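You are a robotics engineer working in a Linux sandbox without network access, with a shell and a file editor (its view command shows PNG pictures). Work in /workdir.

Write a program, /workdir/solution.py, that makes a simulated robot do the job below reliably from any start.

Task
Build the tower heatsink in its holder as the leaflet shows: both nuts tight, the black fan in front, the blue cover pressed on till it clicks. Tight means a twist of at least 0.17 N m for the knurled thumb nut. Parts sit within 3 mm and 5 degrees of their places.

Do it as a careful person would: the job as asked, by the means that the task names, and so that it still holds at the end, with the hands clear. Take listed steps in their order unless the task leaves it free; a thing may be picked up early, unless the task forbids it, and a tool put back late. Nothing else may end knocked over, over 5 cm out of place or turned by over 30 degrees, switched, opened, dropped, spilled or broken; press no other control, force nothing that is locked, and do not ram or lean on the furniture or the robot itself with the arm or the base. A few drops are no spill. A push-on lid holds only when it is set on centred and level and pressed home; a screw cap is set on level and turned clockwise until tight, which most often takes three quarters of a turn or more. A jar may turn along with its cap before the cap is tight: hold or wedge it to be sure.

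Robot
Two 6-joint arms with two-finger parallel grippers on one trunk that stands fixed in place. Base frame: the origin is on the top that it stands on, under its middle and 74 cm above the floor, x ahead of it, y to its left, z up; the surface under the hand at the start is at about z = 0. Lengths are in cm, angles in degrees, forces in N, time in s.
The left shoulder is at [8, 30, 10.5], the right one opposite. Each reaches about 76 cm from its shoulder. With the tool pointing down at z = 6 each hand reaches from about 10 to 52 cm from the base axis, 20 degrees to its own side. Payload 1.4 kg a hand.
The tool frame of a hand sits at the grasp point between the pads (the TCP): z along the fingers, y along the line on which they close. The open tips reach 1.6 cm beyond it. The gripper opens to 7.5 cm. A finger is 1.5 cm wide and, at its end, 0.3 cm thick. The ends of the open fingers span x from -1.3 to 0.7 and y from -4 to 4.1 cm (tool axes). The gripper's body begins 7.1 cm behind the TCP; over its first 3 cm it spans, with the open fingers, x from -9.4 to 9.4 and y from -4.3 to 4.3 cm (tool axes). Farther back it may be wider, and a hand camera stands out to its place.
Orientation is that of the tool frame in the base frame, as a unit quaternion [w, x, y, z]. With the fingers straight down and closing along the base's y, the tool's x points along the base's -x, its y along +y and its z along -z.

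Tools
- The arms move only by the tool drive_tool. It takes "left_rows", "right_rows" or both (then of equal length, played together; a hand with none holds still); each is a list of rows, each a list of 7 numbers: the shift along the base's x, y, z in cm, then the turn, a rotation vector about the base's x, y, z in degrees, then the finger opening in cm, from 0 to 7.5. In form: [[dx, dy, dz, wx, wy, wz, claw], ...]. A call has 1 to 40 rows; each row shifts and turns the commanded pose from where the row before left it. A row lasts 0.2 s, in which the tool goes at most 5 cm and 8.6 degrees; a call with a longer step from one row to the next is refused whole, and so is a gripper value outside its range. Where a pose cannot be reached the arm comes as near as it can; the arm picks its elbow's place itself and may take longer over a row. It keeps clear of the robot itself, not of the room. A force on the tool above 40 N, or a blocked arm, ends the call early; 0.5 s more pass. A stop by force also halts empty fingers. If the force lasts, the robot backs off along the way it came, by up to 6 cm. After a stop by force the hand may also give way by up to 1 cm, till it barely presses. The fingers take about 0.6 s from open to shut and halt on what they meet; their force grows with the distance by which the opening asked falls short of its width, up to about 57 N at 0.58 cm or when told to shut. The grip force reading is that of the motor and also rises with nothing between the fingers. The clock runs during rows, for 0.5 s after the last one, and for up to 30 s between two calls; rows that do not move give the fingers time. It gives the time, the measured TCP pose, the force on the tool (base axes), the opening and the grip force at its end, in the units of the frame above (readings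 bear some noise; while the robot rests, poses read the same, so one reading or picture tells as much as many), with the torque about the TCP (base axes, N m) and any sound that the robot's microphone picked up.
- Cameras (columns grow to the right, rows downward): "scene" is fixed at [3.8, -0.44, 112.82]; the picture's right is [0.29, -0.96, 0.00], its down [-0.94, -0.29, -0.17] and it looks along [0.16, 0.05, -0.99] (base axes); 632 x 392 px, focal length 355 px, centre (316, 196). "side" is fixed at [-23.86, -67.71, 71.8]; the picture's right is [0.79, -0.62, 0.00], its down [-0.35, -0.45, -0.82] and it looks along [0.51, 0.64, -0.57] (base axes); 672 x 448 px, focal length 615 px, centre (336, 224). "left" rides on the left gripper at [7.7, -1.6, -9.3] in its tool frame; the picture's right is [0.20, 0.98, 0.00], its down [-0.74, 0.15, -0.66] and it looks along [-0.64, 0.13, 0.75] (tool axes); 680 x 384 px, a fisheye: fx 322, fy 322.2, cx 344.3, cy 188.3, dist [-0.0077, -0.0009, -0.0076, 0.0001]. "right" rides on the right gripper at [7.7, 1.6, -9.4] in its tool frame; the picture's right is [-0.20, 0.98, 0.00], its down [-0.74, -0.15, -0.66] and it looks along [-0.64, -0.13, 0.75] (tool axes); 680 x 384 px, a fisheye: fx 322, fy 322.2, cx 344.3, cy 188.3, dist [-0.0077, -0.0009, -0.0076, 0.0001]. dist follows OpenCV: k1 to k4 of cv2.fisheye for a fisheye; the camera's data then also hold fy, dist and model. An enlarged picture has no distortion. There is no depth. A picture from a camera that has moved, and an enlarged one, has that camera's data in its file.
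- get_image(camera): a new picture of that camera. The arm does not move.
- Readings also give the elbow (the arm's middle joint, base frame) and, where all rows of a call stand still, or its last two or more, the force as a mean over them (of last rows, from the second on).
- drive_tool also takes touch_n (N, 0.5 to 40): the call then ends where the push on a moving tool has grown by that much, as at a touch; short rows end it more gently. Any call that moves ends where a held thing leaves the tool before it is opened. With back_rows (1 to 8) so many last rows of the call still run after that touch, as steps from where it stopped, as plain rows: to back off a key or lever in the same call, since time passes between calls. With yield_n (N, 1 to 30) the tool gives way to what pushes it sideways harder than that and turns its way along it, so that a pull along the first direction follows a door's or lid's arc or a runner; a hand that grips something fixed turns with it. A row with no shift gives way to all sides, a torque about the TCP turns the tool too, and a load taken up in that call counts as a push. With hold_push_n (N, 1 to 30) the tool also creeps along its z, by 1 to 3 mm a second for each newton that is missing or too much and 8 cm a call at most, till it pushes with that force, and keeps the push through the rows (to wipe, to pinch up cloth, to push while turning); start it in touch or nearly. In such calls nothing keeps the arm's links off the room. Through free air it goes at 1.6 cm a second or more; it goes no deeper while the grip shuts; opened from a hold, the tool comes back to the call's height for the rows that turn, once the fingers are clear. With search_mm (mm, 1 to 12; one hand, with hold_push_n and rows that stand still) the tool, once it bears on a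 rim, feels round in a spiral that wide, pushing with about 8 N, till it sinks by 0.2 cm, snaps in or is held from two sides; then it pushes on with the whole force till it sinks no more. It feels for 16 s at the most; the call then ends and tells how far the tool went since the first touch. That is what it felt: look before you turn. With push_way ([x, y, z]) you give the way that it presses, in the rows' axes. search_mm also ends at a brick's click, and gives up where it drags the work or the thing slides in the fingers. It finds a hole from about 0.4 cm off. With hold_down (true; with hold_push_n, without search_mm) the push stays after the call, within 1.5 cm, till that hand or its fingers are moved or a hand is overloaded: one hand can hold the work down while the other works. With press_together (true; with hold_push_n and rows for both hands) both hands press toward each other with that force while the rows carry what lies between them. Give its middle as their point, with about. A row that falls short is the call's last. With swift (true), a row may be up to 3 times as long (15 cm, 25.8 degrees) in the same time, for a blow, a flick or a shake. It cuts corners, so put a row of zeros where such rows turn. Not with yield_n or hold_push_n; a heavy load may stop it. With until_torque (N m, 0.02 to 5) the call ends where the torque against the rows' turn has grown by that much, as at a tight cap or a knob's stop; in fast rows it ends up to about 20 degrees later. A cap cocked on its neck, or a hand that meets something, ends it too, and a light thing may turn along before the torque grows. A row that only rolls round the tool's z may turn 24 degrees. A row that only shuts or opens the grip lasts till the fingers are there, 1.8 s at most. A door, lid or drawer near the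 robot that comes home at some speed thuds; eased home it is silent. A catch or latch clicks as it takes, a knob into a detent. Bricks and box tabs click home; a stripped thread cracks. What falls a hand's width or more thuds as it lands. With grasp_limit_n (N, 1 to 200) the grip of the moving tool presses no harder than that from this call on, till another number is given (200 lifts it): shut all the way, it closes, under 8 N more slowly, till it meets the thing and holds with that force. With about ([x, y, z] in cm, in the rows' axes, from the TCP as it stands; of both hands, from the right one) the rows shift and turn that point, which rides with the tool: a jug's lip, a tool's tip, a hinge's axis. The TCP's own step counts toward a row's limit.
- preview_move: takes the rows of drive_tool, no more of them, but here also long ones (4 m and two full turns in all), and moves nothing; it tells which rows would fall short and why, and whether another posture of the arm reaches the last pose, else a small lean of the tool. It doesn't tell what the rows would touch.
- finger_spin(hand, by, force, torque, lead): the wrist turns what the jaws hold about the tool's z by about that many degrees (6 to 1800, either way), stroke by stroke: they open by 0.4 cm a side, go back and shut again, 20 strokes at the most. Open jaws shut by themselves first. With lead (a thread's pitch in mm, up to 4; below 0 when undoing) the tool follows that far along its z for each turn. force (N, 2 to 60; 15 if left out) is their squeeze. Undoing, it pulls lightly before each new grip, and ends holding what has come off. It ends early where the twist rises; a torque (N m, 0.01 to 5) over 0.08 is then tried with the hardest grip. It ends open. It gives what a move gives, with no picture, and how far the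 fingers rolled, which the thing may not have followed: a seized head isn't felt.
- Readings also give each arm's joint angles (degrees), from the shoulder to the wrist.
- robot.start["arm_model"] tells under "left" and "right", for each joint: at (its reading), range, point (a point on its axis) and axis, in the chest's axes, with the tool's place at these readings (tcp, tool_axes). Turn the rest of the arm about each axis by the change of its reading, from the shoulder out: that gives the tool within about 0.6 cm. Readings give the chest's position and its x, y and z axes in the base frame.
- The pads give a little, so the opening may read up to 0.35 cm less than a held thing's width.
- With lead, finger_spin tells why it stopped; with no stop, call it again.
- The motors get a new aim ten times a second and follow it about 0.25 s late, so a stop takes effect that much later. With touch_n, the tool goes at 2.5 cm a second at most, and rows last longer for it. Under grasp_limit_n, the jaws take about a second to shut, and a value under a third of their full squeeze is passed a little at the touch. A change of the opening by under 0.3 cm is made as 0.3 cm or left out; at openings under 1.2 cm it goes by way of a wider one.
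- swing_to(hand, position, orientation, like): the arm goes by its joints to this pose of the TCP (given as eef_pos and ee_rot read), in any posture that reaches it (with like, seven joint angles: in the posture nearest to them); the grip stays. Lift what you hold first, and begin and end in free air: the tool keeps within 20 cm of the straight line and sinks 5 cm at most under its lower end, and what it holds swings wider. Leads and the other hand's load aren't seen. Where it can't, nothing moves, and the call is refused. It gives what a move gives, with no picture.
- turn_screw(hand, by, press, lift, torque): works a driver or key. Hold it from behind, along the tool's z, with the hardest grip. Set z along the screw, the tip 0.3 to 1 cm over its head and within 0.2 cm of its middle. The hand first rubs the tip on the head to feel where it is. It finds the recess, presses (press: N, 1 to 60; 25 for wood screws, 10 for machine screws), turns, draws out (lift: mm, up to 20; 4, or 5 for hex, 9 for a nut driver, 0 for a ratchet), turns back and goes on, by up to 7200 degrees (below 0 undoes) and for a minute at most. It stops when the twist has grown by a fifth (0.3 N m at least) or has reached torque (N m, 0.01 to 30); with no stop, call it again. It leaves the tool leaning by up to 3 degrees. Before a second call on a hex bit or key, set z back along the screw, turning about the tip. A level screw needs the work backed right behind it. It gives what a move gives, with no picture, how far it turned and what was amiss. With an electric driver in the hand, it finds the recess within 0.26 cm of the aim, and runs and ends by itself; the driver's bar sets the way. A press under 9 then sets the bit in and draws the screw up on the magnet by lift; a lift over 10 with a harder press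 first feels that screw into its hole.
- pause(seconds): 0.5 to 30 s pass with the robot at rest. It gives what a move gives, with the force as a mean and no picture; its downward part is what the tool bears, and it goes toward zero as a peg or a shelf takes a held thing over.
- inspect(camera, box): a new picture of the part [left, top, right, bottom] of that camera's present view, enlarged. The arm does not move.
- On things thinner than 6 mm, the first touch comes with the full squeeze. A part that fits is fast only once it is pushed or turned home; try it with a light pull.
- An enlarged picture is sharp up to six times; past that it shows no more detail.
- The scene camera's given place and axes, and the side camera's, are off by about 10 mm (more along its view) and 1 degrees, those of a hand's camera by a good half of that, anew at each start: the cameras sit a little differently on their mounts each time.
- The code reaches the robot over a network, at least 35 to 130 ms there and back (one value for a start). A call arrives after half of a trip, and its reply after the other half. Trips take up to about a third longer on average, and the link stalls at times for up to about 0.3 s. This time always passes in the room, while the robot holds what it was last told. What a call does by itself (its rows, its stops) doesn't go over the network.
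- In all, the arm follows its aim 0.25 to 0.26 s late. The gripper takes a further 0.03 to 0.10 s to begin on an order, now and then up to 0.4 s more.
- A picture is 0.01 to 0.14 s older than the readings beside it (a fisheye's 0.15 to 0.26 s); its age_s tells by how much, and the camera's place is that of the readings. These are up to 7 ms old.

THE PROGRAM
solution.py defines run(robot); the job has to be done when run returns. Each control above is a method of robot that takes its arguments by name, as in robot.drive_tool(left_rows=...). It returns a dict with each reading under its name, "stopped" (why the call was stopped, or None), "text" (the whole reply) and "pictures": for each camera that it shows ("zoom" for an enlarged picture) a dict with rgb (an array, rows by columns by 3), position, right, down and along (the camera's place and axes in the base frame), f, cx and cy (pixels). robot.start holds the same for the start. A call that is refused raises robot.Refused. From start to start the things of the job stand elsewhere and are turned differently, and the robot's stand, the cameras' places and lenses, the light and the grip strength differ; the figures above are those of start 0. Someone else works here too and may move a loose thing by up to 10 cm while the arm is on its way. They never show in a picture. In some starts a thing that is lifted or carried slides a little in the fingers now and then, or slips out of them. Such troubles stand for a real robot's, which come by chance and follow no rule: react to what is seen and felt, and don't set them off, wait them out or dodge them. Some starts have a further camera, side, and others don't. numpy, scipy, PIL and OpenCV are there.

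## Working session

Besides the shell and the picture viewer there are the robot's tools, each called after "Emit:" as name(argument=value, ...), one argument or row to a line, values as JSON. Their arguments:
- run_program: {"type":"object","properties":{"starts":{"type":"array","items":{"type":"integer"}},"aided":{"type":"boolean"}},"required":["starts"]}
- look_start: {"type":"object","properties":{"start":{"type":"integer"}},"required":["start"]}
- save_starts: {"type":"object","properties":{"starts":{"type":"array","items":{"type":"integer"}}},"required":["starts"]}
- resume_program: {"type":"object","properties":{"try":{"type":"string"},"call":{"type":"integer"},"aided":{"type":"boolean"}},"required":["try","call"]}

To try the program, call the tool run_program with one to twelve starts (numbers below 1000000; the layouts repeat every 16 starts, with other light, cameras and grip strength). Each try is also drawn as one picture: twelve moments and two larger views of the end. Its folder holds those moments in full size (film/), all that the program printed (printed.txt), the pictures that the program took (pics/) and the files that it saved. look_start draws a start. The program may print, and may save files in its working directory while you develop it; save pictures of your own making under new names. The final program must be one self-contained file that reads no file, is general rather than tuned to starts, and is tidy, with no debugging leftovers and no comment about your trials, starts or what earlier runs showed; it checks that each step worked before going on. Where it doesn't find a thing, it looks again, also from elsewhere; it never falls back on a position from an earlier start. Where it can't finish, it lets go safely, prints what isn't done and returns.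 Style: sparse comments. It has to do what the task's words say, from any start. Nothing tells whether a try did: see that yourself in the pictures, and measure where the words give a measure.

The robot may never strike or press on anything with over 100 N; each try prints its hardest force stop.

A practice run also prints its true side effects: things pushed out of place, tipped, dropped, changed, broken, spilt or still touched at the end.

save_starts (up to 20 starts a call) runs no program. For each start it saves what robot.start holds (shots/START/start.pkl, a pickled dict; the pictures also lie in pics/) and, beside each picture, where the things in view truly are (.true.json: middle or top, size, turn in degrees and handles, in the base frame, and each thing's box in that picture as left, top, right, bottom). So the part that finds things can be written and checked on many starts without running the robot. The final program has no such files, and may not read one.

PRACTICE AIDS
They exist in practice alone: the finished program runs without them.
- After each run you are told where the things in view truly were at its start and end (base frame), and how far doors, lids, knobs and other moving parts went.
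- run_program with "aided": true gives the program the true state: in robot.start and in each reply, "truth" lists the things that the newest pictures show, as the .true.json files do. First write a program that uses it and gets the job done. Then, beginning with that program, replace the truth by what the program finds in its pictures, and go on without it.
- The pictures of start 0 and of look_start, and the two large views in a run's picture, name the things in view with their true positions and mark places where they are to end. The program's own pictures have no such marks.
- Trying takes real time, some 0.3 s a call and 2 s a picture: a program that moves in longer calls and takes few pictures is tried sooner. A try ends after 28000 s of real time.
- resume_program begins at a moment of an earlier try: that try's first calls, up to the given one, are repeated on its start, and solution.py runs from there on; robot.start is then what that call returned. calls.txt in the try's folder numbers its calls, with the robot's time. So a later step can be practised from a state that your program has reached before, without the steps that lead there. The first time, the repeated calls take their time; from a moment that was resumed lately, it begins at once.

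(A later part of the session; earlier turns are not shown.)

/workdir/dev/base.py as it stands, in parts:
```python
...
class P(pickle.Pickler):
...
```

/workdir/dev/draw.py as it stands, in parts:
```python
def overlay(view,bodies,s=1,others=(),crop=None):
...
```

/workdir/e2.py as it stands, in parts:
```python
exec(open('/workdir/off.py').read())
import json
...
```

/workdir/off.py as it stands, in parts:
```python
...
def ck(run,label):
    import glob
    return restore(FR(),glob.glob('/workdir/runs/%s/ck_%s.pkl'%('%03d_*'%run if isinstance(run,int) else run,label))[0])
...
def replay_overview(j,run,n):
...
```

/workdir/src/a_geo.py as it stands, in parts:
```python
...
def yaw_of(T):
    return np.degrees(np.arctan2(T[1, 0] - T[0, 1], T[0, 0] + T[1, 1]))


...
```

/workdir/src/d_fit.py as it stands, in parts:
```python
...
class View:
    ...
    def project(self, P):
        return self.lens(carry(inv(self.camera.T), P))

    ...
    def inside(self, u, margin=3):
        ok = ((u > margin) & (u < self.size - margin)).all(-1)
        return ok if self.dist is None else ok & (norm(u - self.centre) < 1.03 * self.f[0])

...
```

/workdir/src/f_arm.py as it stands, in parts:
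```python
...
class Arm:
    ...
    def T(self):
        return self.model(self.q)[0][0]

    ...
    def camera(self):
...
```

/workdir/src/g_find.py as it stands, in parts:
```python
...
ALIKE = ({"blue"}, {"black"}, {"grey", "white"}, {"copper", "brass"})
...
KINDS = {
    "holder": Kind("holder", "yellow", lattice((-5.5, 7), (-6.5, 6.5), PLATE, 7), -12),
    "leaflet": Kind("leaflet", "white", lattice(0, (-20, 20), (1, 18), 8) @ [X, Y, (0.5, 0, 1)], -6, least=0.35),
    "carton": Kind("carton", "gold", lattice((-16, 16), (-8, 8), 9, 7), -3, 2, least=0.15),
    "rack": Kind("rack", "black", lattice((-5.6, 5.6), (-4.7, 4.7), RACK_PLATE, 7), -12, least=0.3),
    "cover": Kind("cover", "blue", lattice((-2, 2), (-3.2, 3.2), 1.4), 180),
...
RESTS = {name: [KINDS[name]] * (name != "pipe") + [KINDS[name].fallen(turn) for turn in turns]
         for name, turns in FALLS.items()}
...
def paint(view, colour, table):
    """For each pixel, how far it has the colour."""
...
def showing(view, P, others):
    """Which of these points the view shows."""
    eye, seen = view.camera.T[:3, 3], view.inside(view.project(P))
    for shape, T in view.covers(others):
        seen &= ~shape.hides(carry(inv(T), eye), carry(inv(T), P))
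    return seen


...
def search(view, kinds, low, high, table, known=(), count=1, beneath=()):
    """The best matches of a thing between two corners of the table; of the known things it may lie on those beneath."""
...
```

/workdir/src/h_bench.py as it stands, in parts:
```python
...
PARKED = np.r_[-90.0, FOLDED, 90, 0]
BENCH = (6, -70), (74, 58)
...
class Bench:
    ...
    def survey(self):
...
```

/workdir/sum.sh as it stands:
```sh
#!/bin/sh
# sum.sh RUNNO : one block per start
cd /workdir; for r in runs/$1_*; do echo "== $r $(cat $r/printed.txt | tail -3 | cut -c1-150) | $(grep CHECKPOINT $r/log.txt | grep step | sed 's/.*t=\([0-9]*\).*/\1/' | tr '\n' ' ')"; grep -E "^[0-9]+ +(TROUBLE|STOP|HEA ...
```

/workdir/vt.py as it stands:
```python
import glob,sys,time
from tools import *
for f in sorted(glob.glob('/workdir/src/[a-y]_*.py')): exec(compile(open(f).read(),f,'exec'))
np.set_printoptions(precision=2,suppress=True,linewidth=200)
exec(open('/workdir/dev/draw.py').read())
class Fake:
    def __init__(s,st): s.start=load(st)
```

Emit:
run_program(
  starts=[1,2,3,5,6,9],
  aided=true,
)

```text
start 1: the program ran to its end; ended at 1323 s after 661 calls; force stops 0; side effects: none; picture: runs/056_start1/film.png
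truly, at the start (base frame, cm): copper base block middle [63.6, 23.6, 1.6], turned 107.0 degrees; looped heat pipe middle [40.6, 18.5, 7.0], turned -90.0 degrees; looped heat pipe middle [44.4, 18.5, 7.0], turned -90.0 degrees; looped heat pipe middle [48.4, 18.5, 7.0], turned -90.0 degrees; clamp bar middle [18.1, 24.9, 0.9], turned -64.0 degrees; fin pack middle [21.7, -39.8, 1.0], turned 157.0 degrees; fin pack middle [18.3, -12.4, 1.0], turned -103.0 degrees; fin pack middle [36.0, -27.8, 1.0], turned 15.0 degrees; fin pack middle [35.6, -38.9, 1.0], turned -93.0 degrees; slide-on fan middle [46.7, -20.6, 4.2], turned 85.0 degrees; slide-on fan middle [52.4, -40.2, 4.2], turned 27.0 degrees; knurled thumb nut middle [24.2, 5.3, 0.7], turned -26.0 degrees; knurled thumb nut middle [22.8, -1.6, 0.7], turned -96.0 degrees; top cover middle [45.5, 6.0, 0.7], turned -72.0 degrees; carton middle [48.0, 43.5, 4.5], turned 0.0 degrees; tower heatsink leaflet middle [60.6, -9.4, 13.3], turned -91.0 degrees
truly, at the end (base frame, cm): copper base block middle [37.0, -10.5, 2.4], turned -90.0 degrees; looped heat pipe middle [38.5, -10.5, 7.6], turned -90.0 degrees; looped heat pipe middle [37.0, -10.5, 7.6], turned -90.0 degrees; looped heat pipe middle [35.5, -10.5, 7.6], turned -90.0 degrees; clamp bar middle [37.0, -10.5, 3.1], turned 90.0 degrees; fin pack middle [19.7, -4.0, 1.0], turned -89.0 degrees; fin pack middle [36.9, -10.5, 7.8], turned -90.0 degrees; fin pack middle [37.0, -10.5, 5.8], turned 90.0 degrees; fin pack middle [36.9, -10.5, 9.8], turned 90.0 degrees; slide-on fan middle [45.9, -20.2, 4.2], turned 74.0 degrees; slide-on fan middle [52.4, -40.2, 4.2], turned 27.0 degrees; knurled thumb nut middle [41.2, -10.5, 4.1], turned 35.0 degrees; knurled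 thumb nut middle [32.8, -10.5, 3.7], turned -84.0 degrees; top cover middle [45.5, 6.0, 0.7], turned -72.0 degrees; carton middle [48.0, -59.5, 4.5], turned 0.0 degrees
FAILED the fin packs no hand can take the pack

start 2: the program ran to its end; ended at 522 s after 183 calls; force stops 0; side effects: none; picture: runs/056_start2/film.png
truly, at the start (base frame, cm): copper base block middle [25.8, 27.1, 1.6], turned 16.0 degrees; looped heat pipe middle [35.6, 23.5, 7.0], turned -90.0 degrees; looped heat pipe middle [39.4, 23.5, 7.0], turned -90.0 degrees; looped heat pipe middle [43.4, 23.5, 7.0], turned -90.0 degrees; clamp bar middle [49.4, 33.8, 0.9], turned 85.0 degrees; fin pack middle [17.7, -40.2, 1.0], turned -158.0 degrees; fin pack middle [9.2, 0.9, 1.0], turned 80.0 degrees; fin pack middle [41.0, -26.6, 1.0], turned 94.0 degrees; fin pack middle [9.8, -15.2, 1.0], turned 89.0 degrees; slide-on fan middle [30.0, -25.1, 4.2], turned 26.0 degrees; slide-on fan middle [33.2, -35.7, 4.2], turned -74.0 degrees; knurled thumb nut middle [15.4, 9.2, 0.7], turned -71.0 degrees; knurled thumb nut middle [19.0, -0.8, 0.7], turned -61.0 degrees; top cover middle [38.4, 8.2, 0.7], turned -92.0 degrees; carton middle [43.0, 48.5, 4.5], turned 0.0 degrees; carton middle [43.0, -54.5, 4.5], turned 0.0 degrees
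truly, at the end (base frame, cm): copper base block middle [32.0, -5.5, 2.4], turned -90.0 degrees; looped heat pipe middle [33.5, -5.5, 7.6], turned -90.0 degrees; looped heat pipe middle [42.3, 14.9, 0.4], turned -89.0 degrees; looped heat pipe middle [43.4, 23.5, 7.0], turned -90.0 degrees; clamp bar middle [49.4, 33.8, 0.9], turned 85.0 degrees; fin pack middle [17.7, -40.2, 1.0], turned -158.0 degrees; fin pack middle [9.2, 0.9, 1.0], turned 80.0 degrees; fin pack middle [41.0, -26.6, 1.0], turned 94.0 degrees; fin pack middle [9.8, -15.2, 1.0], turned 89.0 degrees; slide-on fan middle [30.0, -25.1, 4.2], turned 26.0 degrees; slide-on fan middle [33.2, -35.7, 4.2], turned -74.0 degrees; knurled thumb nut middle [15.4, 9.2, 0.7], turned -71.0 degrees; knurled thumb nut middle [19.0, -0.8, 0.7], turned -61.0 degrees; top cover middle [38.4, 7.9, 0.7], turned -92.0 degrees; tower heatsink leaflet middle [58.1, 1.1, 13.3], turned -91.0 degrees; carton middle [43.0, -54.5, 4.5], turned 0.0 degrees
FAILED the pipes no hand can take the pipe

start 3: the program ran to its end; ended at 334 s after 190 calls; force stops 0; side effects: none; picture: runs/056_start3/film.png
truly, at the start (base frame, cm): copper base block middle [28.2, 19.4, 1.6], turned 58.0 degrees; looped heat pipe middle [40.6, 18.5, 7.0], turned -90.0 degrees; looped heat pipe middle [44.4, 18.5, 7.0], turned -90.0 degrees; looped heat pipe middle [48.4, 18.5, 7.0], turned -90.0 degrees; clamp bar middle [60.1, 26.3, 0.9], turned -110.0 degrees; fin pack middle [18.6, -14.3, 1.0], turned 95.0 degrees; fin pack middle [23.1, -40.1, 1.0], turned -98.0 degrees; fin pack middle [16.2, -1.3, 1.0], turned -49.0 degrees; fin pack middle [36.5, -43.7, 1.0], turned -40.0 degrees; slide-on fan middle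 [35.1, -26.2, 4.2], turned -116.0 degrees; slide-on fan middle [44.8, -31.8, 4.2], turned -128.0 degrees; knurled thumb nut middle [25.6, -1.1, 0.7], turned -63.0 degrees; knurled thumb nut middle [33.5, 6.2, 0.7], turned -114.0 degrees; top cover middle [45.5, 1.7, 0.7], turned -105.0 degrees; carton middle [48.0, 43.5, 4.5], turned 0.0 degrees; tower heatsink leaflet middle [62.2, -10.5, 13.3], turned -91.0 degrees
truly, at the end (base frame, cm): copper base block middle [37.0, -10.5, 2.4], turned -90.0 degrees; looped heat pipe middle [38.5, -10.5, 7.6], turned -90.0 degrees; looped heat pipe middle [36.9, -10.5, 7.6], turned -90.0 degrees; looped heat pipe middle [37.5, -7.7, 2.0], turned -119.0 degrees; clamp bar middle [60.1, 26.3, 0.9], turned -110.0 degrees; fin pack middle [18.6, -14.3, 1.0], turned 95.0 degrees; fin pack middle [23.1, -40.1, 1.0], turned -98.0 degrees; fin pack middle [16.2, -1.3, 1.0], turned -49.0 degrees; fin pack middle [36.5, -43.7, 1.0], turned -40.0 degrees; slide-on fan middle [35.1, -26.2, 4.2], turned -116.0 degrees; slide-on fan middle [44.8, -31.8, 4.2], turned -128.0 degrees; knurled thumb nut middle [25.6, -1.1, 0.7], turned -63.0 degrees; knurled thumb nut middle [33.5, 6.2, 0.7], turned -114.0 degrees; top cover middle [45.5, 1.7, 0.7], turned -105.0 degrees; carton middle [48.0, -59.5, 4.5], turned 0.0 degrees
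FAILED the pipes the pipe is nowhere to be seen

start 5: the program ran to its end; ended at 1468 s after 691 calls; force stops 0; side effects: none; picture: runs/056_start5/film.png
truly, at the start (base frame, cm): copper base block middle [28.4, 21.2, 1.6], turned 15.0 degrees; looped heat pipe middle [40.6, 18.5, 7.0], turned -90.0 degrees; looped heat pipe middle [44.4, 18.5, 7.0], turned -90.0 degrees; looped heat pipe middle [48.4, 18.5, 7.0], turned -90.0 degrees; clamp bar middle [16.1, 10.1, 0.9], turned 136.0 degrees; fin pack middle [33.0, -32.5, 1.0], turned 0.0 degrees; fin pack middle [20.6, -37.5, 1.0], turned 14.0 degrees; fin pack middle [62.2, -35.4, 1.0], turned -54.0 degrees; fin pack middle [35.9, -42.5, 1.0], turned 137.0 degrees; slide-on fan middle [46.7, -15.3, 4.2], turned 67.0 degrees; slide-on fan middle [47.1, -36.1, 4.2], turned -93.0 degrees; knurled thumb nut middle [24.4, 3.7, 0.7], turned -83.0 degrees; knurled thumb nut middle [29.3, 5.9, 0.7], turned -110.0 degrees; top cover middle [40.1, 5.9, 0.7], turned 33.0 degrees; carton middle [48.0, 43.5, 4.5], turned 0.0 degrees; carton middle [48.0, -59.5, 4.5], turned 0.0 degrees
truly, at the end (base frame, cm): copper base block middle [37.0, -10.5, 2.4], turned -90.0 degrees; looped heat pipe middle [38.5, -10.5, 7.6], turned -90.0 degrees; looped heat pipe middle [37.0, -10.5, 7.6], turned -90.0 degrees; looped heat pipe middle [35.5, -10.5, 7.6], turned -90.0 degrees; clamp bar middle [37.0, -10.5, 3.1], turned -89.0 degrees; fin pack middle [37.0, -10.5, 5.8], turned 90.0 degrees; fin pack middle [36.9, -10.5, 7.8], turned 90.0 degrees; fin pack middle [62.2, -35.4, 1.0], turned -54.0 degrees; fin pack middle [37.0, -10.5, 9.8], turned -90.0 degrees; slide-on fan middle [48.4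, -13.8, 2.2], turned -180.0 degrees; slide-on fan middle [47.1, -36.1, 4.2], turned -93.0 degrees; knurled thumb nut middle [41.2, -10.5, 4.1], turned -82.0 degrees; knurled thumb nut middle [32.8, -10.5, 4.1], turned 116.0 degrees; top cover middle [40.1, 5.9, 0.7], turned 33.0 degrees
FAILED the fin packs no hand can take the pack

start 6: the program ran to its end; ended at 1776 s after 887 calls; force stops 0; side effects: tw fan front was dropped, not set down; tw bar was dropped, not set down; tw fins3 was dropped, not set down; picture: runs/056_start6/film.png
truly, at the start (base frame, cm): copper base block middle [24.9, -4.5, 1.6], turned -156.0 degrees; looped heat pipe middle [40.6, 18.5, 7.0], turned -90.0 degrees; looped heat pipe middle [44.4, 18.5, 7.0], turned -90.0 degrees; looped heat pipe middle [48.4, 18.5, 7.0], turned -90.0 degrees; clamp bar middle [26.7, 15.5, 0.9], turned -97.0 degrees; fin pack middle [20.5, -32.8, 1.0], turned -55.0 degrees; fin pack middle [23.7, -46.7, 1.0], turned -26.0 degrees; fin pack middle [18.7, -16.4, 1.0], turned -144.0 degrees; fin pack middle [39.2, -41.4, 1.0], turned 161.0 degrees; slide-on fan middle [45.5, -24.5, 4.2], turned -117.0 degrees; slide-on fan middle [53.4, -37.2, 4.2], turned 88.0 degrees; knurled thumb nut middle [23.9, 4.3, 0.7], turned -84.0 degrees; knurled thumb nut middle [36.3, 7.2, 0.7], turned -71.0 degrees; top cover middle [47.9, -1.2, 0.7], turned -81.0 degrees; carton middle [48.0, 43.5, 4.5], turned 0.0 degrees; tower heatsink leaflet middle [63.0, -8.1, 13.3], turned -90.0 degrees
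truly, at the end (base frame, cm): copper base block middle [37.0, -10.5, 2.4], turned 90.0 degrees; looped heat pipe middle [38.5, -10.5, 7.6], turned -90.0 degrees; looped heat pipe middle [37.0, -10.5, 7.6], turned -90.0 degrees; looped heat pipe middle [35.5, -10.5, 7.6], turned -90.0 degrees; clamp bar middle [37.1, -10.5, 3.1], turned 89.0 degrees; fin pack middle [37.0, -10.5, 7.8], turned 90.0 degrees; fin pack middle [37.0, -10.5, 11.8], turned 90.0 degrees; fin pack middle [37.0, -10.5, 5.8], turned -90.0 degrees; fin pack middle [37.0, -10.5, 9.8], turned 90.0 degrees; slide-on fan middle [33.8, -10.6, 8.9], turned -90.0 degrees; slide-on fan middle [40.4, -10.5, 8.9], turned 90.0 degrees; knurled thumb nut middle [41.2, -10.5, 4.1], turned -32.0 degrees; knurled thumb nut middle [32.8, -10.5, 4.1], turned -63.0 degrees; top cover middle [37.0, -10.5, 13.7], turned -90.0 degrees; tower heatsink leaflet middle [63.0, -8.1, 13.3], turned -90.0 degrees

start 9: the program ran to its end; ended at 934 s after 634 calls; force stops 0; side effects: tw bar is still touched; pressed on tower bench with the arm or base; picture: runs/056_start9/film.png
truly, at the start (base frame, cm): copper base block middle [27.1, 18.7, 1.6], turned 75.0 degrees; looped heat pipe middle [40.6, 18.5, 7.0], turned -90.0 degrees; looped heat pipe middle [44.4, 18.5, 7.0], turned -90.0 degrees; looped heat pipe middle [48.4, 18.5, 7.0], turned -90.0 degrees; clamp bar middle [15.1, -8.2, 0.9], turned 147.0 degrees; fin pack middle [19.9, -20.7, 1.0], turned -85.0 degrees; fin pack middle [21.7, -37.4, 1.0], turned -6.0 degrees; fin pack middle [30.2, -25.3, 1.0], turned 20.0 degrees; fin pack middle [33.2, -35.9, 1.0], turned -107.0 degrees; slide-on fan middle [48.4, -18.9, 4.2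], turned -104.0 degrees; slide-on fan middle [44.7, -31.8, 4.2], turned -33.0 degrees; knurled thumb nut middle [25.5, 1.0, 0.7], turned 124.0 degrees; knurled thumb nut middle [32.6, 1.4, 0.7], turned -85.0 degrees; top cover middle [46.5, 3.9, 0.7], turned -63.0 degrees; carton middle [48.0, 43.5, 4.5], turned 0.0 degrees; carton middle [48.0, -59.5, 4.5], turned 0.0 degrees
truly, at the end (base frame, cm): copper base block middle [37.0, -10.5, 2.4], turned 90.0 degrees; looped heat pipe middle [38.4, -10.5, 7.6], turned -90.0 degrees; looped heat pipe middle [36.9, -10.5, 7.6], turned -90.0 degrees; looped heat pipe middle [35.5, -10.5, 7.6], turned -90.0 degrees; clamp bar middle [27.0, 22.2, 9.4], turned -150.0 degrees; fin pack middle [19.9, -20.7, 1.0], turned -85.0 degrees; fin pack middle [21.7, -37.4, 1.0], turned -6.0 degrees; fin pack middle [30.2, -25.3, 1.0], turned 20.0 degrees; fin pack middle [33.2, -35.9, 1.0], turned -107.0 degrees; slide-on fan middle [16.6, 5.9, 4.2], turned -90.0 degrees; slide-on fan middle [44.7, -31.8, 4.2], turned -33.0 degrees; knurled thumb nut middle [25.5, 1.0, 0.7], turned 124.0 degrees; knurled thumb nut middle [32.6, 1.4, 0.7], turned -85.0 degrees; top cover middle [46.5, 3.9, 0.7], turned -63.0 degrees; carton middle [48.0, 43.5, 4.5], turned 0.0 degrees; carton middle [48.0, -59.5, 4.5], turned 0.0 degrees
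FAILED the clamp bar the bar sticks on its way down
```

```bash
cd /workdir; ls runs | tail -7; W=1500 ./sum.sh 056 "relay" | sed 's/TROUBLE the [a-z ]* slipped out of the fingers;//g; s/STOP ([a-z]* hand): the held thing left the tool; the commanded pos[e]*;//g; s/HEARD thud;//g'
```

```text
055_start47
056_start1
056_start2
056_start3
056_start5
056_start6
056_start9
== runs/056_start1 FAILED the fin packs no hand can take the pack | 87 178 222 270 319 397 562 808 858 901 957 1322 
42 relay base left .40 0 [14. 3.82 . ] [ -. -. -150.] False 0 30;178 relay bar left 1.02 0 [14. 3.82 . ] [ -. -. -150.] True 0 15;213 TROUBLE test drop bar;214 216 slipped at [ 37.34 -10.06 14.92];230 TROUBLE test drop nut;231 233 slipped at [ 33.03 -10.16 5.01];250 find nut ((.53), ([ 40.81, -14.25]));254 find nut;262 find nut ((.84), ([26.75, -4.82]));308 TROUBLE test drop nut;309 311 slipped at [31.29 -7.23 10.43];318 find nut ((.66), ([33.68, 1.86]));322 relay nut left 1.03 0 [23.55 -2.73 1.35] [34.19 9.16 29.05] True 1;436 TROUBLE the nut doesn't go in;533 relay pack right .92 0 [20.82 -2.73 . ] [. . .] True 90 -5;544 TROUBLE test drop pack;545 547 slipped at [20.57 -3.01 4.4 ];554 find pack ((.51), ([17.54, 2.33]));558 find pack;566 find pack;568 find pack;570 find pack;572 find pack;574 find pack ((.51), ([ 46. , -18.45]));578 find pack;581 find pack ((.52), ([42.22, 19.86]));585 find pack;587 find pack ((.60), ([39.56, 16.68]));591 find pack;593 find pack;595 find pack;597 find pack ((.64), ([ 4.47, 24.5 ]));606 TROUBLE no hand can take the pack;615 TROUBLE no hand can take the pack;624 TROUBLE no hand can take the pack;633 TROUBLE no hand can take the pack;642 TROUBLE no hand can take the pack;651 TROUBLE no hand can take the pack;660 TROUBLE no hand can take the pack;660 GAVE UP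 the fin packs no 

== runs/056_start2 FAILED the pipes no hand can take the pipe | 350 409 456 
49 find pack ((.58), ([ 15.9 , -52.69]));53 find pack ((.54), ([ 30.33, -15.77]));57 find pack;65 find pack ((.61), ([ 24.42, -65.75]));69 find pack ((.57), ([22.38, 42.04]));74 find pack;77 find pack;79 find pack ((.81), ([ 17.41, -40.39]));156 TROUBLE test drop pipe;157 159 slipped at [36.85 12.65 8.2 ];166 find pipe ((.52), ([ 25.16, -67.12]));171 find pipe;179 find pipe ((.80), ([36.87, 14.19]));183 TROUBLE no hand can take the pipe;183 TROUBLE no hand can take the pipe;183 TROUBLE no hand can take the pipe;183 TROUBLE no hand can take the pipe;183 TROUBLE no hand can take the pipe;183 TROUBLE no hand can take the pipe;183 TROUBLE no hand can take the pipe;183 GAVE UP the pipes no hand can take the pipe;

== runs/056_start3 FAILED the pipes the pipe is nowhere to be seen | 84 149 192 241 
153 153 TROUBLE test drop pipe;154 156 slipped at [32.13 -8.62 9.43];163 find pipe;171 find pipe;173 find pipe;175 find pipe;177 find pipe;179 find pipe;182 find pipe;184 find pipe;186 find pipe;188 find pipe;190 find pipe;190 GAVE UP the pipes the pipe is nowhere to be seen;

== runs/056_start5 FAILED the fin packs no hand can take the pack | 420 476 518 559 604 895 1098 1296 1339 1420 1454 1468 
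49 find pack ((.53), ([ 18.63, -22.75]));54 find pack ((.51), ([41.32, 18.06]));58 find pack ((.57), ([50.93, 20.09]));70 find pack ((.54), ([48.07, 19.89]));74 find pack ((.55), ([ 62.48, -34.8 ]));74 find pack;77 find pack;79 find pack;81 find pack ((.61), ([ 44.7 , -14.72]));85 find pack ((.57), ([ 54.36, -16.72]));89 find pack ((.58), ([ 54.28, -16.73]));95 find pack;98 find pack;100 find pack;102 find pack;104 find pack;106 find pack ((.62), ([ 4.24, 24.63]));222 relay black fan right .65 0 [14. -2.73 . ] [ . . 60.] True -90 20;234 TROUBLE test drop black fan;235 237 slipped at [38.78 -8.32 18.12];244 find black fan ((.48), ([30.27, -7.45]));248 find black fan;256 find black fan;258 find black fan;260 find black fan;262 find black fan ((.49), ([ 66.83, -10.1 ]));262 find black fan ((.44), ([48.08, -9.53]));266 relay bar left 1.05 0 [19.45 -6. . ] [. . .] True 0 20;330 TROUBLE test drop nut;331 333 slipped at [26.19 -2.9 7.1 ];340 find nut;348 find nut ((.84), ([28.09, .79]));352 relay nut left 1.05 1 [23.28 -2.85 1.98] [-28.8 105.85 -19.11] Tru;371 relay nut left 1.05 0 [23.55 -2.73 1.35] [34.19 9.16 29.05] True 1;426 426 TROUBLE test drop nut;427 429 slipped at [21.07 -.41 12.16];436 find nut ((.50), ([23.94, 2.92]));452 relay nut left 1.05 1 [23.28 -2.85 1.98] [129.83 35.32 93.25] True;471 relay nut left 1.05 0 [23.55 .55 1.3

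== runs/056_start6  | 96 153 196 249 295 489 542 720 917 971 1140 1299 1400 1631 1776 
97 SLID;127 SLID;151 SLID;186 186 TROUBLE test drop bar;187 189 slipped at [ 33.33 -10.68 16.73];196 find bar ((.76), ([25.61, -9.06]));200 relay bar left .42 0 [14. 3.82 6.28] [ 76.37 -20.46 132.27] True 1;215 SLID;222 STOP (left hand): the arm was blocked (forearm on something outsid;223 STOP (left hand): the arm was blocked; the commanded pose is now t;223 TROUBLE the left arm met something on its way;300 300 TROUBLE test drop nut;301 303 slipped at [20.5 -3.88 13.29];310 find nut ((.88), ([26.29, 4.54]));318 relay nut left 1.05 1 [23.37 -2.97 1.98] [-54.81 94.1 1.21] True 0;337 relay nut left 1.03 0 [23.55 .55 1.35] [31.7 18.3 58.05] True 180 ;385 relay pack left 1.02 0 [23.55 .55 . ] [ . . 120.] True 90 25;416 TROUBLE test drop pack;417 419 slipped at [ 28.79 -10.01 10.56];426 find pack ((.58), ([27.53, -9.65]));532 TROUBLE test drop pack;533 535 slipped at [ 39.04 -16.2 16.36];542 find pack ((.53), ([ 42.1 , -15.86]));546 find pack;554 find pack ((.83), ([ 31.16, -30.55]));597 597 TROUBLE test drop pack;598 600 slipped at [ 25.42 -48.94 15.29];607 find pack ((.51), ([45.46, 11.34]));612 find pack;620 find pack ((.81), ([ 24.35, -50.76]));650 relay white fan right .20 0 [16.73 -2.73 . ] [ -. -. -120.] False ;716 7

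== runs/056_start9 FAILED the clamp bar the bar sticks on its way down | 85 138 185 238 284 
171 relay black fan right 1.02 0 [15.36 7.09 . ] [. . .] True 90 25;189 relay bar right 1.05 0 [18.09 -6. . ] [. . .] True 0 20;215 TROUBLE test drop bar;216 218 slipped at [27.29 -9.8 15.66];225 find bar ((.54), ([ 25.37, -12.84]));229 relay bar right .42 1 [26.58 13.66 2.62] [ 58.36 -113.1 -68.26] Tr;249 relay bar left .00 0 [24.91 23.45 6.28] [ 61.82 -35.69 107.07] Tru;311 TROUBLE the bar sticks on its way down;364 TROUBLE the bar sticks on its way down;411 STOP (left hand): the arm was blocked (forearm on something outsid;419 TROUBLE the bar sticks on its way down;473 TROUBLE the bar sticks on its way down;526 TROUBLE the bar sticks on its way down;581 TROUBLE the bar sticks on its way down;634 TROUBLE the bar sticks on its way down;634 GAVE UP the clamp bar the bar sticks on its way down;
```

```bash
cd /workdir; grep -E "^(4[0-9][0-9]|5[0-6][0-9]) " runs/056_start1/log.txt | grep -v " \(goal\|rrt\|feed\|fix\|grip\) " | sed 's/  */ /g; s/\[ /[/g; s/ \]/]/g; s/\b0\./\./g' | cut -c1-170 | head -50; ls runs/056_start1/pics/*scene.png; ls runs/056_start1/*.pkl | tr '\n' ' '
```

```text
401 align [-.04 -.07 .1 .04 .13 -.06] TRUE [4.2 .1 4.9] yaw 35.0 tilt 0 | mine [4.21 .09 4.92] -64.0 .1
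422 align [.04 -.01 .12 -.14 .02 -.01] TRUE [4.1 .1 4.9] yaw 35.0 tilt 0 | mine [4.13 .02 4.91] -64.1 .1
436 TROUBLE the nut doesn't go in
441 align [-.01 -.01 .05 .06 -.17 -.01] TRUE [4.1 .1 5.] yaw 35.0 tilt 0 | mine [4.19 .03 4.98] -64.1 .2
447 lower [.07 -.09 -.05 -.1 -.18 .02] [1.4 .95 2.46]
451 seated nut .44 .44 [-.07 -.02 .17 -.48 .62 .] TRUE [4.2 . 4.1] yaw 35.0 tilt 0 | mine [4.14 -.01 4.25] -90.0 .8
451 CHECKPOINT step07 t=808 real=848 cpu=162 rss=377
454 study pack .90 .90 [.04 -.06 . -. -. -.02]
456 study pack .88 .88 [-.11 .03 -. -. . .11]
458 grasp miss [.03 -.02 -.16 -.13 .08 -.48]
459 width 5.11 5.20
461 CHECKPOINT held8 t=828 real=860 cpu=165 rss=377
467 align [-.03 .15 .1 .21 .16 .2] TRUE [. -.2 15.2] yaw 90.0 tilt 0 | mine [-.02 -.15 15.2] 89.8 .3
473 lower [.01 -.12 -.01 .2 -.48 .15] [.2 .5 .1]
477 seated pack .69 .69 [-.03 -.01 -.01 .02 .05 .24] TRUE [. . 5.8] yaw 90.0 tilt 0 | mine [-.03 -.01 5.79] -89.8 .1
477 CHECKPOINT step08 t=858 real=887 cpu=168 rss=377
483 study pack .91 .91 [-.06 -.01 -. -. . .1]
485 study pack .90 .90 [.01 -.02 -. . . -.15]
487 grasp miss [.01 .03 .04 -. -.11 -.12]
488 width 5.11 5.20
490 CHECKPOINT held9 t=877 real=899 cpu=171 rss=377
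496 align [.01 .05 .09 .21 -.2 -.11] TRUE [-.1 . 15.2] yaw -90.0 tilt 0 | mine [-.09 -.02 15.21] -89.9 .3
500 lower [-.13 -.03 -.06 .14 -.11 .05] [-1.2 . -.2]
504 seated pack .63 .63 [-.09 . -.02 .14 .07 .06] TRUE [-.1 . 7.8] yaw -90.0 tilt 0 | mine [-.09 . 7.78] -89.9 .2
504 CHECKPOINT step09 t=901 real=925 cpu=174 rss=377
507 study pack .81 .81 [-.03 -.28 . -. . -.25]
509 study pack .83 .83 [-.01 -.06 . -. . .01]
511 grasp miss [-.04 -.06 -.11 -.47 .19 -.2]
512 width 5.11 5.20
514 CHECKPOINT held10 t=922 real=937 cpu=176 rss=377
519 align [.11 -.02 .13 .48 -.52 -.09] TRUE [-.3 .1 15.2] yaw 90.0 tilt 1 | mine [-.23 .04 15.17] -89.9 .7
529 lower [-.08 .01 -.05 .34 -.15 .12] [-1. .8 .8]
533 seated pack .70 .70 [-.04 -.01 -.03 .17 .07 .03] TRUE [-.1 . 9.8] yaw 90.0 tilt 0 | mine [-.04 -.01 9.77] -90.0 .2
533 CHECKPOINT step10 t=957 real=969 cpu=180 rss=377
533 relay pack right .92 0 [20.82 -2.73 .] [. . .] True 90 -5
536 study pack .91 .91 [-.12 -.07 . -. -. .04]
538 study pack .92 .92 [.02 -. . -. . .01]
540 grasp miss [-.08 -.06 -.01 -.42 .02 .08]
541 width 5.13 5.20
541 will drop pack 34
544 TROUBLE test drop pack
545 TROUBLE the pack slipped out of the fingers
547 slipped at [20.57 -3.01 4.4]
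554 find pack (np.float64(.5148035177339259), array([17.54, 2.33]))
558 examine pack 2:.28 1:.26 1:.25 2:.22 2:.21 2:.21 2:.20 2:.15
558 find pack
566 find pack
568 find pack
runs/056_start1/pics/000_scene.png
runs/056_start1/pics/007_scene.png
runs/056_start1/pics/280_scene.png
runs/056_start1/pics/294_scene.png
runs/056_start1/pics/353_scene.png
runs/056_start1/pics/598_scene.png
runs/056_start1/pics/611_scene.png
runs/056_start1/ck_held1.pkl runs/056_start1/ck_held10.pkl runs/056_start1/ck_held2.pkl runs/056_start1/ck_held3.pkl runs/056_start1/ck_held4.pkl runs/056_start1/ck_held5.pkl runs/056_start1/ck_held6.pkl runs/056_start1/ck_held7.pkl runs/056_start1/ck_held8.pkl runs/056_start1/ck_held9.pkl runs/056_start1/ck_step00.pkl runs/056_start1/ck_step01.pkl runs/056_start1/ck_step02.pkl runs/056_start1/ck_step03.pkl runs/056_start1/ck_step04.pkl runs/056_start1/ck_step05.pkl runs/056_start1/ck_step06.pkl runs/056_start1/ck_step07.pkl runs/056_start1/ck_step08.pkl runs/056_start1/ck_step09.pkl runs/056_start1/ck_step10.pkl runs/056_start1/ck_step11.pkl 
```

```bash
cd /workdir; cat > e3.py <<'E'
exec(open('/workdir/off.py').read())
run='056_start1'
j=ck(run,'step11')
print([(b.name,b.T[:2,3]) for b in j.things])
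for a in j.arms: a.q=PARKED
v=replay_overview(j,run,611)
known=[b for b in j.things+j.built if b.name!='pack' or b in j.built]
p=paint(v,'grey',j.table)
h0=hunt
def hunt(view,kind,T,*a,**k):
    r=h0(view,kind,T,*a,**k)
    if kind is KINDS['pack']: print(T[:2,3],[round(b.score,2) for b in r[:1]])
    return r
kind=KINDS['pack']
beneath = [b for b in known if b.name not in ("leaflet", "carton") and not any({KINDS[b.name].colour, kind.colour} <= colours for colours in ALIKE)]
print([(round(b.score,2),b.T[:2,3]) for b in search(v,RESTS['pack'],*BENCH,j.table,known,1,beneath)])
im=np.vstack([overlay(v,known),np.repeat(p[...,None]*255,3,2).astype(np.uint8)])
cv2.imwrite('v/a.png',cv2.resize(im[...,::-1],None,fx=.7,fy=.7,interpolation=cv2.INTER_AREA))
E
python3 e3.py; cat dev/draw.py
```

```text
[('leaflet', array([51.54, -8.97])), ('carton', array([48.79, 43.89])), ('carton', array([ 47.8 , -59.16])), ('rack', array([45.09, 18.78])), ('cover', array([45.92,  6.33])), ('black fan', array([ 10.3 , -64.71])), ('white fan', array([ 52.43, -40.04])), ('leaflet', array([ 4.47, 24.5 ]))]
[20.1 -4. ] [np.float64(0.84)]
[(np.float64(0.84), array([20.07, -3.47]))]
def overlay(view,bodies,s=1,others=(),crop=None):
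    o=cv2.resize(view.rgb,None,fx=s,fy=s,interpolation=cv2.INTER_CUBIC) if s!=1 else view.rgb.copy()
    U=[]
    for b in bodies:
        t=Trace(view,b,[*bodies,*others])
        if len(t.P)<2: continue
        t.search(3); m,w=t.match(1.5); U.append(t.u)
        for u,k in zip(t.u,w):
            cv2.circle(o,tuple(((u*s-.5)*16).astype(int).tolist()),12,(255,0,255) if k>.3 else (255,255,0) if k>.1 else (0,0,255),-1,cv2.LINE_AA,4)
    if crop and U:
        u=U[-1]*s; lo=np.maximum(u.min(0)-crop,0).astype(int); hi=(u.max(0)+crop).astype(int); o=o[lo[1]:hi[1],lo[0]:hi[0]]
    return o
def fitsize(o,n):
    k=n/max(o.shape[:2]); return cv2.resize(o,None,fx=k,fy=k,interpolation=cv2.INTER_AREA if k<1 else cv2.INTER_CUBIC)

def tilt_of(T):
    return np.degrees(np.arccos(np.clip(T[2, 2], -1, 1)))
```

View /workdir/v/a.png

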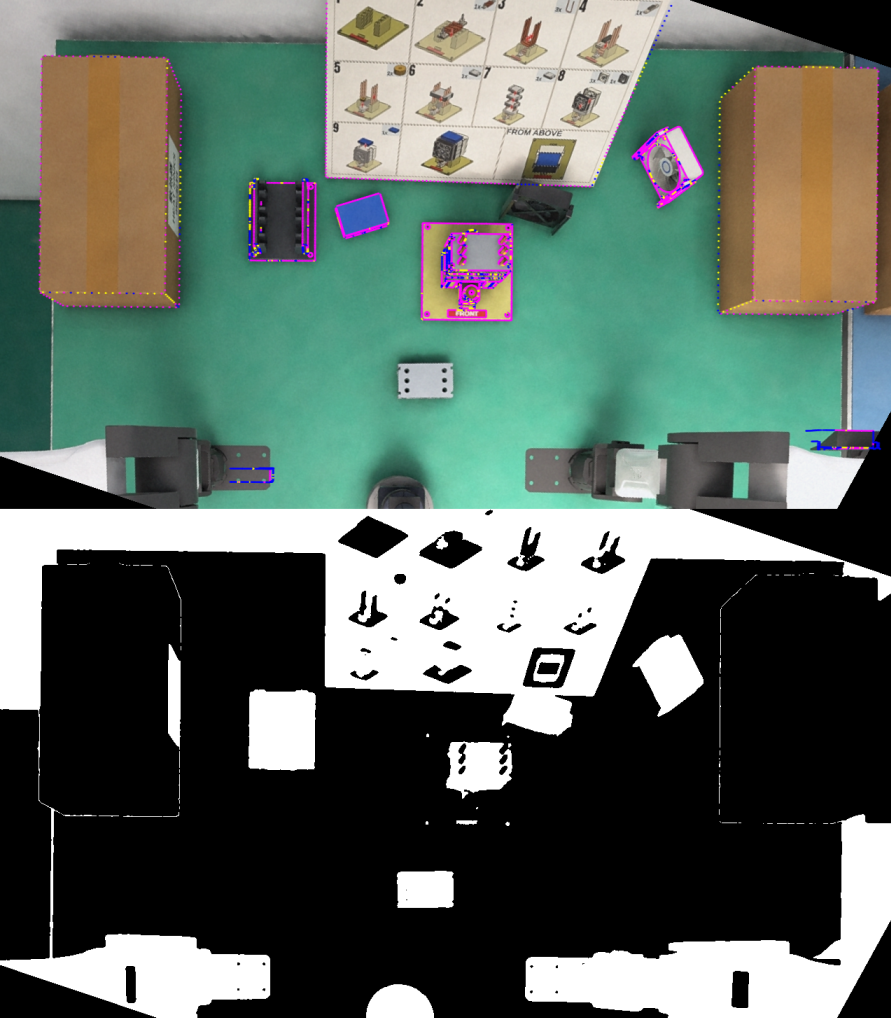

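```bash
cd /workdir; for r in runs/04[1246]_* runs/048* runs/05[3456]*; do echo "$(basename $r | sed 's/_start/:/') $(grep -m1 ' survey ' $r/log.txt | sed 's/.* nut [0-9.]* pack/pack/; s/ 0\././g; s/black fan/B/; s/white fan/W/; s/pack//g')"; done | paste - - - | column -t -s$'\t'; cat src/d_fit.py | sed -n 1,75p
```

```text
# ---------------------------------------------------------------- fitting shapes to pictures

ON_TABLE = spread((3, 3, 0, 0, 0, 20))


class Body:
    """A shape or a camera at a pose; doubt is that pose's covariance, or None where it is taken as known."""

    def __init__(self, shape, T, doubt=None):
        self.shape = shape
        self.expect(T, doubt)

    def expect(self, T, doubt=None):
        self.T, self.prior, self.doubt, self.rest = T.copy(), T.copy(), doubt, doubt

    def corners(self):
        return carry(self.T, self.shape.frame)

    def middle(self):
        return self.corners().mean(0)

    def gaps(self, centres, radii):
        """How far rows of balls keep from the body."""
        distance = self.shape.distance(carry(inv(self.T), centres).reshape(-1, 3), np.tile(radii + 3, len(centres)))
        return distance.reshape(len(centres), -1) - radii


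class View:
    def __init__(self, picture, camera=None):
        self.picture = picture  # dev
        self.rgb = picture["rgb"]
        self.size = np.array(self.rgb.shape[1::-1])
        self.told = np.eye(4)
        axes = np.array([picture["right"], picture["down"], picture["along"]]).T
        self.told[:3, :3] = Rotation.from_matrix(axes).as_matrix()
        self.told[:3, 3] = picture["position"]
        self.camera = camera or Body(None, self.told)
        self.f = np.array([picture["f"], picture.get("fy", picture["f"])])
        self.centre = np.array([picture["cx"], picture["cy"]])
        self.dist = picture["dist"] if picture.get("model") == "fisheye" else None
        self.screens = []
        self.tensors, self.paints = {}, {}

    def lens(self, Q):
        if self.dist is None:
            return Q[..., :2] / np.maximum(Q[..., 2:], 1e-3) * self.f + self.centre
        r = norm(Q[..., :2]) + 1e-9
        angle = np.arctan2(r, Q[..., 2])
        bent = angle * np.polyval([*self.dist[::-1], 1], np.minimum(angle, 1.25) ** 2)
        return Q[..., :2] * (bent / r)[..., None] * self.f + self.centre

    def project(self, P):
        return self.lens(carry(inv(self.camera.T), P))

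    def pixels(self, point):
        """Pixels per cm at a point."""
        return self.f[0] / norm(point - self.camera.T[:3, 3])

    def covers(self, bodies):
        """Shapes and poses of the bodies and of all else that stands in the way of this view."""
        return [(b.shape, b.T) for b in bodies] + [(shape, self.camera.T @ T) for shape, T in self.screens]

    def inside(self, u, margin=3):
        ok = ((u > margin) & (u < self.size - margin)).all(-1)
        return ok if self.dist is None else ok & (norm(u - self.centre) < 1.03 * self.f[0])

    def sample(self, image, u):
        grid = np.clip(u - 0.5, -9, 9999).astype(np.float32).reshape(len(u), -1, 2)
        out = cv2.remap(image, grid, None, cv2.INTER_LINEAR, borderMode=cv2.BORDER_CONSTANT)
        return out.reshape(u.shape[:-1] + image.shape[2:])

    def tensor(self, blur):
        if blur not in self.tensors:
            image = cv2.GaussianBlur(self.rgb.astype(np.float32), (0, 0), blur)
            gx, gy = (cv2.Scharr(image, -1, *order, scale=np.hypot(blur, 0.8) / 13) for order in ((1, 0), (0, 1)))bash: column: command not found
```

```bash
cd /workdir; for r in runs/04[46]_* runs/048* runs/05[3456]*; do echo "$(basename $r | sed 's/^0//; s/_start/:/') $(grep -m1 ' survey ' $r/log.txt | sed 's/.* nut [0-9.]* pack/pack/; s/ 0\././g; s/black fan/B/; s/white fan/W/; s/pack//g; s/ \././g')"; done | paste - - - ; cat > e3.py <<'E'
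exec(open('/workdir/off.py').read())
run='056_start1'
j=ck(run,'step00'); j.things=[]; j.built=[]; j.walls=[j.top]; j.scene_fix=np.eye(4); j.stand.T=np.eye(4)
for a in j.arms: a.q=PARKED; a.errors[:]=0
v=replay_overview(j,run,7); j.overview=lambda:v
h0=hunt
def hunt(view,kind,T,*a,**k):
    r=h0(view,kind,T,*a,**k)
    if kind is KINDS['black fan']: print(T[:2,3],[(round(b.score,2),b.T[:2,3],round(yaw_of(b.T))) for b in r[:1]])
    return r
j.survey(); v.camera.T=v.told
x,y=np.meshgrid(np.arange(0,80,.3),np.arange(-76,64,.3),indexing='ij'); P=np.dstack([x,y,0*x]).reshape(-1,3)
u=v.project(P[~showing(v,P,[])]).astype(int); im=overlay(v,j.things+j.built); u=u[v.inside(u)]; im[u[:,1],u[:,0]]=(255,0,0)
p=paint(v,'black',j.table)
im=np.vstack([im,np.repeat(p[...,None]*255,3,2).astype(np.uint8)])[:,600:]
cv2.imwrite('v/a.png',cv2.resize(im[...,::-1],None,fx=.8,fy=.8,interpolation=cv2.INTER_AREA))
E
python3 e3.py
```

```text
44:16 .90.86.86.85 bar.74 B.64 W.74	44:17 .86.86.85.85 bar.73 B.59 W.69	44:18 .84.81.77 bar.70 W.69
44:21 .86.82.81.79 bar.79 B.60 W.68	44:22 .83.83.82.79 bar.66 B.65 W.66	44:23 .79.78.77.74 bar.82 B.62 W.68
46:19 .80.77.73.71 bar.67 B.64 W.64	46:20 .85.83.82.82 bar.71 B.64 W.73	46:22 .83.83.82.79 bar.66 B.65 W.66
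46:24 .88.88.87.85 bar.76 B.66 W.80	46:25 .87.86.85.81 bar.76 B.60 W.72	46:26 .86.85.84.76 bar.88 B.69 W.74
48:27 .89.88.88.88 bar.70 B.67 W.69	48:28 .86.84.84.81 bar.75 B.64 W.78	48:29 .89.87.86.85 B.64 W.84
48:30 .87.86.86.83 bar.74 B.63 W.76	48:31 .87.85.83.83 bar.77 B.69 W.76	48:32 .89.88.87.86 bar.77 B.63 W.82
53:27 .89.88.88.88 bar.70 B.67 W.69	53:31 .87.85.83.83 bar.77 B.69 W.76	53:33 .84.77.70.69 bar.76 B.56 W.62
53:34 .86.85.84.82 bar.72 B.62 W.78	53:39 .90.89.88.87 bar.73 B.66 W.78	53:45 .86.84.82.81 bar.83 B.63 W.78
54:34 .86.85.84.82 bar.72 B.62 W.78	54:35 .88.86.86.85 bar.71 B.64 W.73	54:36 .89.88.84.82 bar.76 B.69 W.72
54:37 .90.88.86.86 bar.77 B.60 W.77	54:38 .92.92.90.85 bar.80 B.64 W.84	54:40 .83.81.80.80 bar.75 B.59 W.73
55:41 .87.87.87.86 bar.80 B.67 W.79	55:42 .86.85.85.84 bar.82 B.60 W.75	55:43 .86.84.83.81 bar.77 B.63 W.73
55:44 .83.82.82.82 bar.78 B.67 W.71	55:46 .84.83.83.81 bar.77 B.67 W.70	55:47 .89.88.87.86 bar.79 B.72 W.75
56:1 .86.85.85.84 bar.85 B.59 W.76	56:2 .87.85.85 bar.72 B.58 W.77	56:3 .83.82.82.82 bar.68 B.58 W.69
56:5 .80.79.78 bar.74 B.61 W.74	56:6 .79.77.75.70 bar.73 B.64 W.64	56:9 .86.83.83.82 bar.83 B.62 W.77
[ 46.8 -20.2] [(np.float64(0.55), array([ 46.77, -19.43]), 175)]
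[ 47.7 -16.6] [(np.float64(0.55), array([ 46.77, -19.43]), 175)]
[ 46.8 -24.1] [(np.float64(0.46), array([ 47.67, -20.64]), -13)]
[ 11.1 -70. ] [(np.float64(0.51), array([ 10.17, -67.21]), 179)]
[ 11.1 -66.1] [(np.float64(0.59), array([ 10.23, -63.88]), 179)]
survey holder 0.78 leaflet 0.73 carton 0.75 carton 0.52 rack 1.63 cover 0.86 base 0.78 nut 0.87 nut 0.87 pack 0.86 pack 0.85 pack 0.85 pack 0.84 bar 0.85 black fan 0.59 white fan 0.76
```

View /workdir/v/a.png

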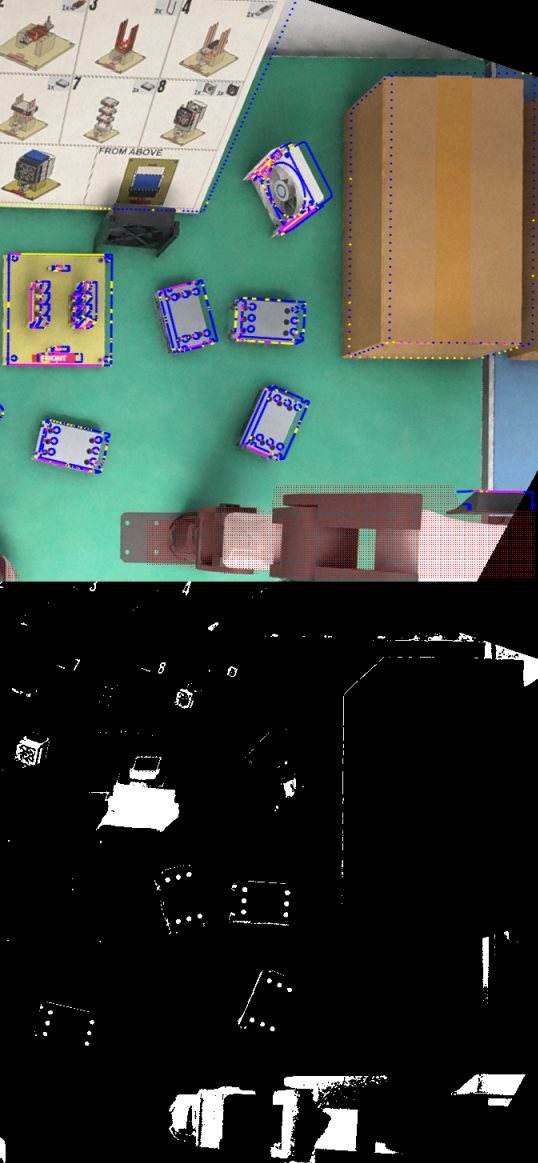

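```bash
cd /workdir; cat > e3.py <<'E'
exec(open('/workdir/off.py').read())
run='056_start5'
j=ck(run,'step00'); j.things=[]; j.built=[]; j.walls=[j.top]; j.scene_fix=np.eye(4); j.stand.T=np.eye(4)
for a in j.arms: a.q=PARKED; a.errors[:]=0
v=replay_overview(j,run,7); j.overview=lambda:v
h0=hunt
def hunt(view,kind,T,*a,**k):
    r=h0(view,kind,T,*a,**k)
    if kind is KINDS['pack']: print(T[:2,3],[(round(b.score,2),b.T[:2,3],round(yaw_of(b.T))) for b in r[:1]])
    return r
j.survey()
im=overlay(v,j.things+j.built)
p=paint(v,'grey',j.table)
im=np.hstack([im[:500,600:],np.repeat(p[:500,600:,None]*255,3,2).astype(np.uint8)])
cv2.imwrite('v/a.png',im[...,::-1])
E
python3 e3.py; grep -E "^(4[0-9]|[5-9][0-9]|10[0-9]|11[0-2]) (find|examine)" runs/056_start5/log.txt | sed 's/np.float64//; s/array//; s/\(\.[0-9][0-9]\)[0-9]*/\1/g; s/  */ /g' | cut -c1-70
```

```text
[ 19.5 -39.1] [(np.float64(0.79), array([ 20.41, -38.96]), 104)]
[ 36.9 -44.8] [(np.float64(0.78), array([ 36.02, -44.02]), 47)]
[ 32.7 -33.4] [(np.float64(0.8), array([ 33.1 , -33.82]), 90)]
[ 66.3 -21.1] [(np.float64(0.23), array([ 66.45, -19.31]), 10)]
[ 47.4 -35.2] [(np.float64(0.31), array([ 48.05, -37.26]), -4)]
[14.7  7.7] [(np.float64(0.27), array([15.44,  8.64]), 135)]
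[18. 11.] [(np.float64(0.27), array([17.73,  9.62]), 144)]
[ 23.1 -37.9] [(np.float64(0.79), array([ 20.41, -38.96]), 104)]
[ 46.8 -41.2] [(np.float64(0.3), array([ 47.93, -39.04]), 177)]
[ 47.1 -17.5] [(np.float64(0.26), array([ 47.35, -16.88]), 179)]
[ 34.2 -42.1] [(np.float64(0.78), array([ 36.02, -44.02]), 47)]
[ 66.6 -25. ] [(np.float64(0.19), array([ 65.63, -28.73]), 93)]
[ 68.7 -65.2] [(np.float64(0.34), array([ 66.76, -59.75]), 92)]
[ 68.7 -69.1] [(np.float64(0.34), array([ 67.08, -68.61]), 92)]
[ 68.7 -61.3] [(np.float64(0.34), array([ 66.76, -59.64]), 92)]
[ 67.2 -49.9] [(np.float64(0.24), array([ 67.84, -45.78]), 90)]
[64.8 57.8] [(np.float64(0.41), array([64.21, 54.36]), 2)]
[ 68.7 -57.4] [(np.float64(0.34), array([ 66.72, -58.61]), 92)]
[ 48.3 -13.9] [(np.float64(0.26), array([ 47.35, -16.87]), -1)]
[ 68.4 -53.5] [(np.float64(0.32), array([ 66.56, -53.98]), 92)]
survey holder 0.70 leaflet 0.57 carton 0.63 carton 0.59 rack 1.47 cover 0.83 base 0.75 nut 0.87 nut 0.87 pack 0.80 pack 0.79 pack 0.78 bar 0.74 black fan 0.61 white fan 0.74
49 find pack ((0.53), ([ 18.63, -22.75]))
54 examine pack 1:0.14 1:0.13 1:0.13 1:0.12 1:0.11 1:0.10 1:0.10 1:0.1
54 find pack ((0.51), ([41.32, 18.06]))
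58 examine pack 0:0.41 2:0.37 2:0.35 0:0.34 2:0.32 2:0.32 0:0.30 0:0.2
58 find pack ((0.57), ([50.93, 20.09]))
62 examine pack 1:0.43 1:0.34 1:0.28 0:0.26 2:0.22 1:0.21 0:0.19 2:0.1
70 find pack ((0.54), ([48.07, 19.89]))
74 examine pack 0:0.25 0:0.21 1:0.21 1:0.21 1:0.20 2:0.20 0:0.19 0:0.1
74 find pack ((0.55), ([ 62.48, -34.8 ]))
74 find pack
77 find pack
79 find pack
81 find pack ((0.61), ([ 44.7 , -14.72]))
85 examine pack 2:0.42 2:0.41 2:0.38 0:0.38 1:0.38 1:0.36 2:0.35 0:0.3
85 find pack ((0.57), ([ 54.36, -16.72]))
89 examine pack 1:0.41 1:0.31 2:0.30 2:0.27 2:0.27 2:0.24 0:0.24 1:0.2
89 find pack ((0.58), ([ 54.28, -16.73]))
93 examine pack 1:0.41 1:0.40 1:0.39 2:0.33 1:0.33 0:0.32 1:0.31 2:0.3
95 find pack
98 find pack
100 find pack
102 find pack
104 find pack
106 find pack ((0.62), ([ 4.24, 24.63]))
```

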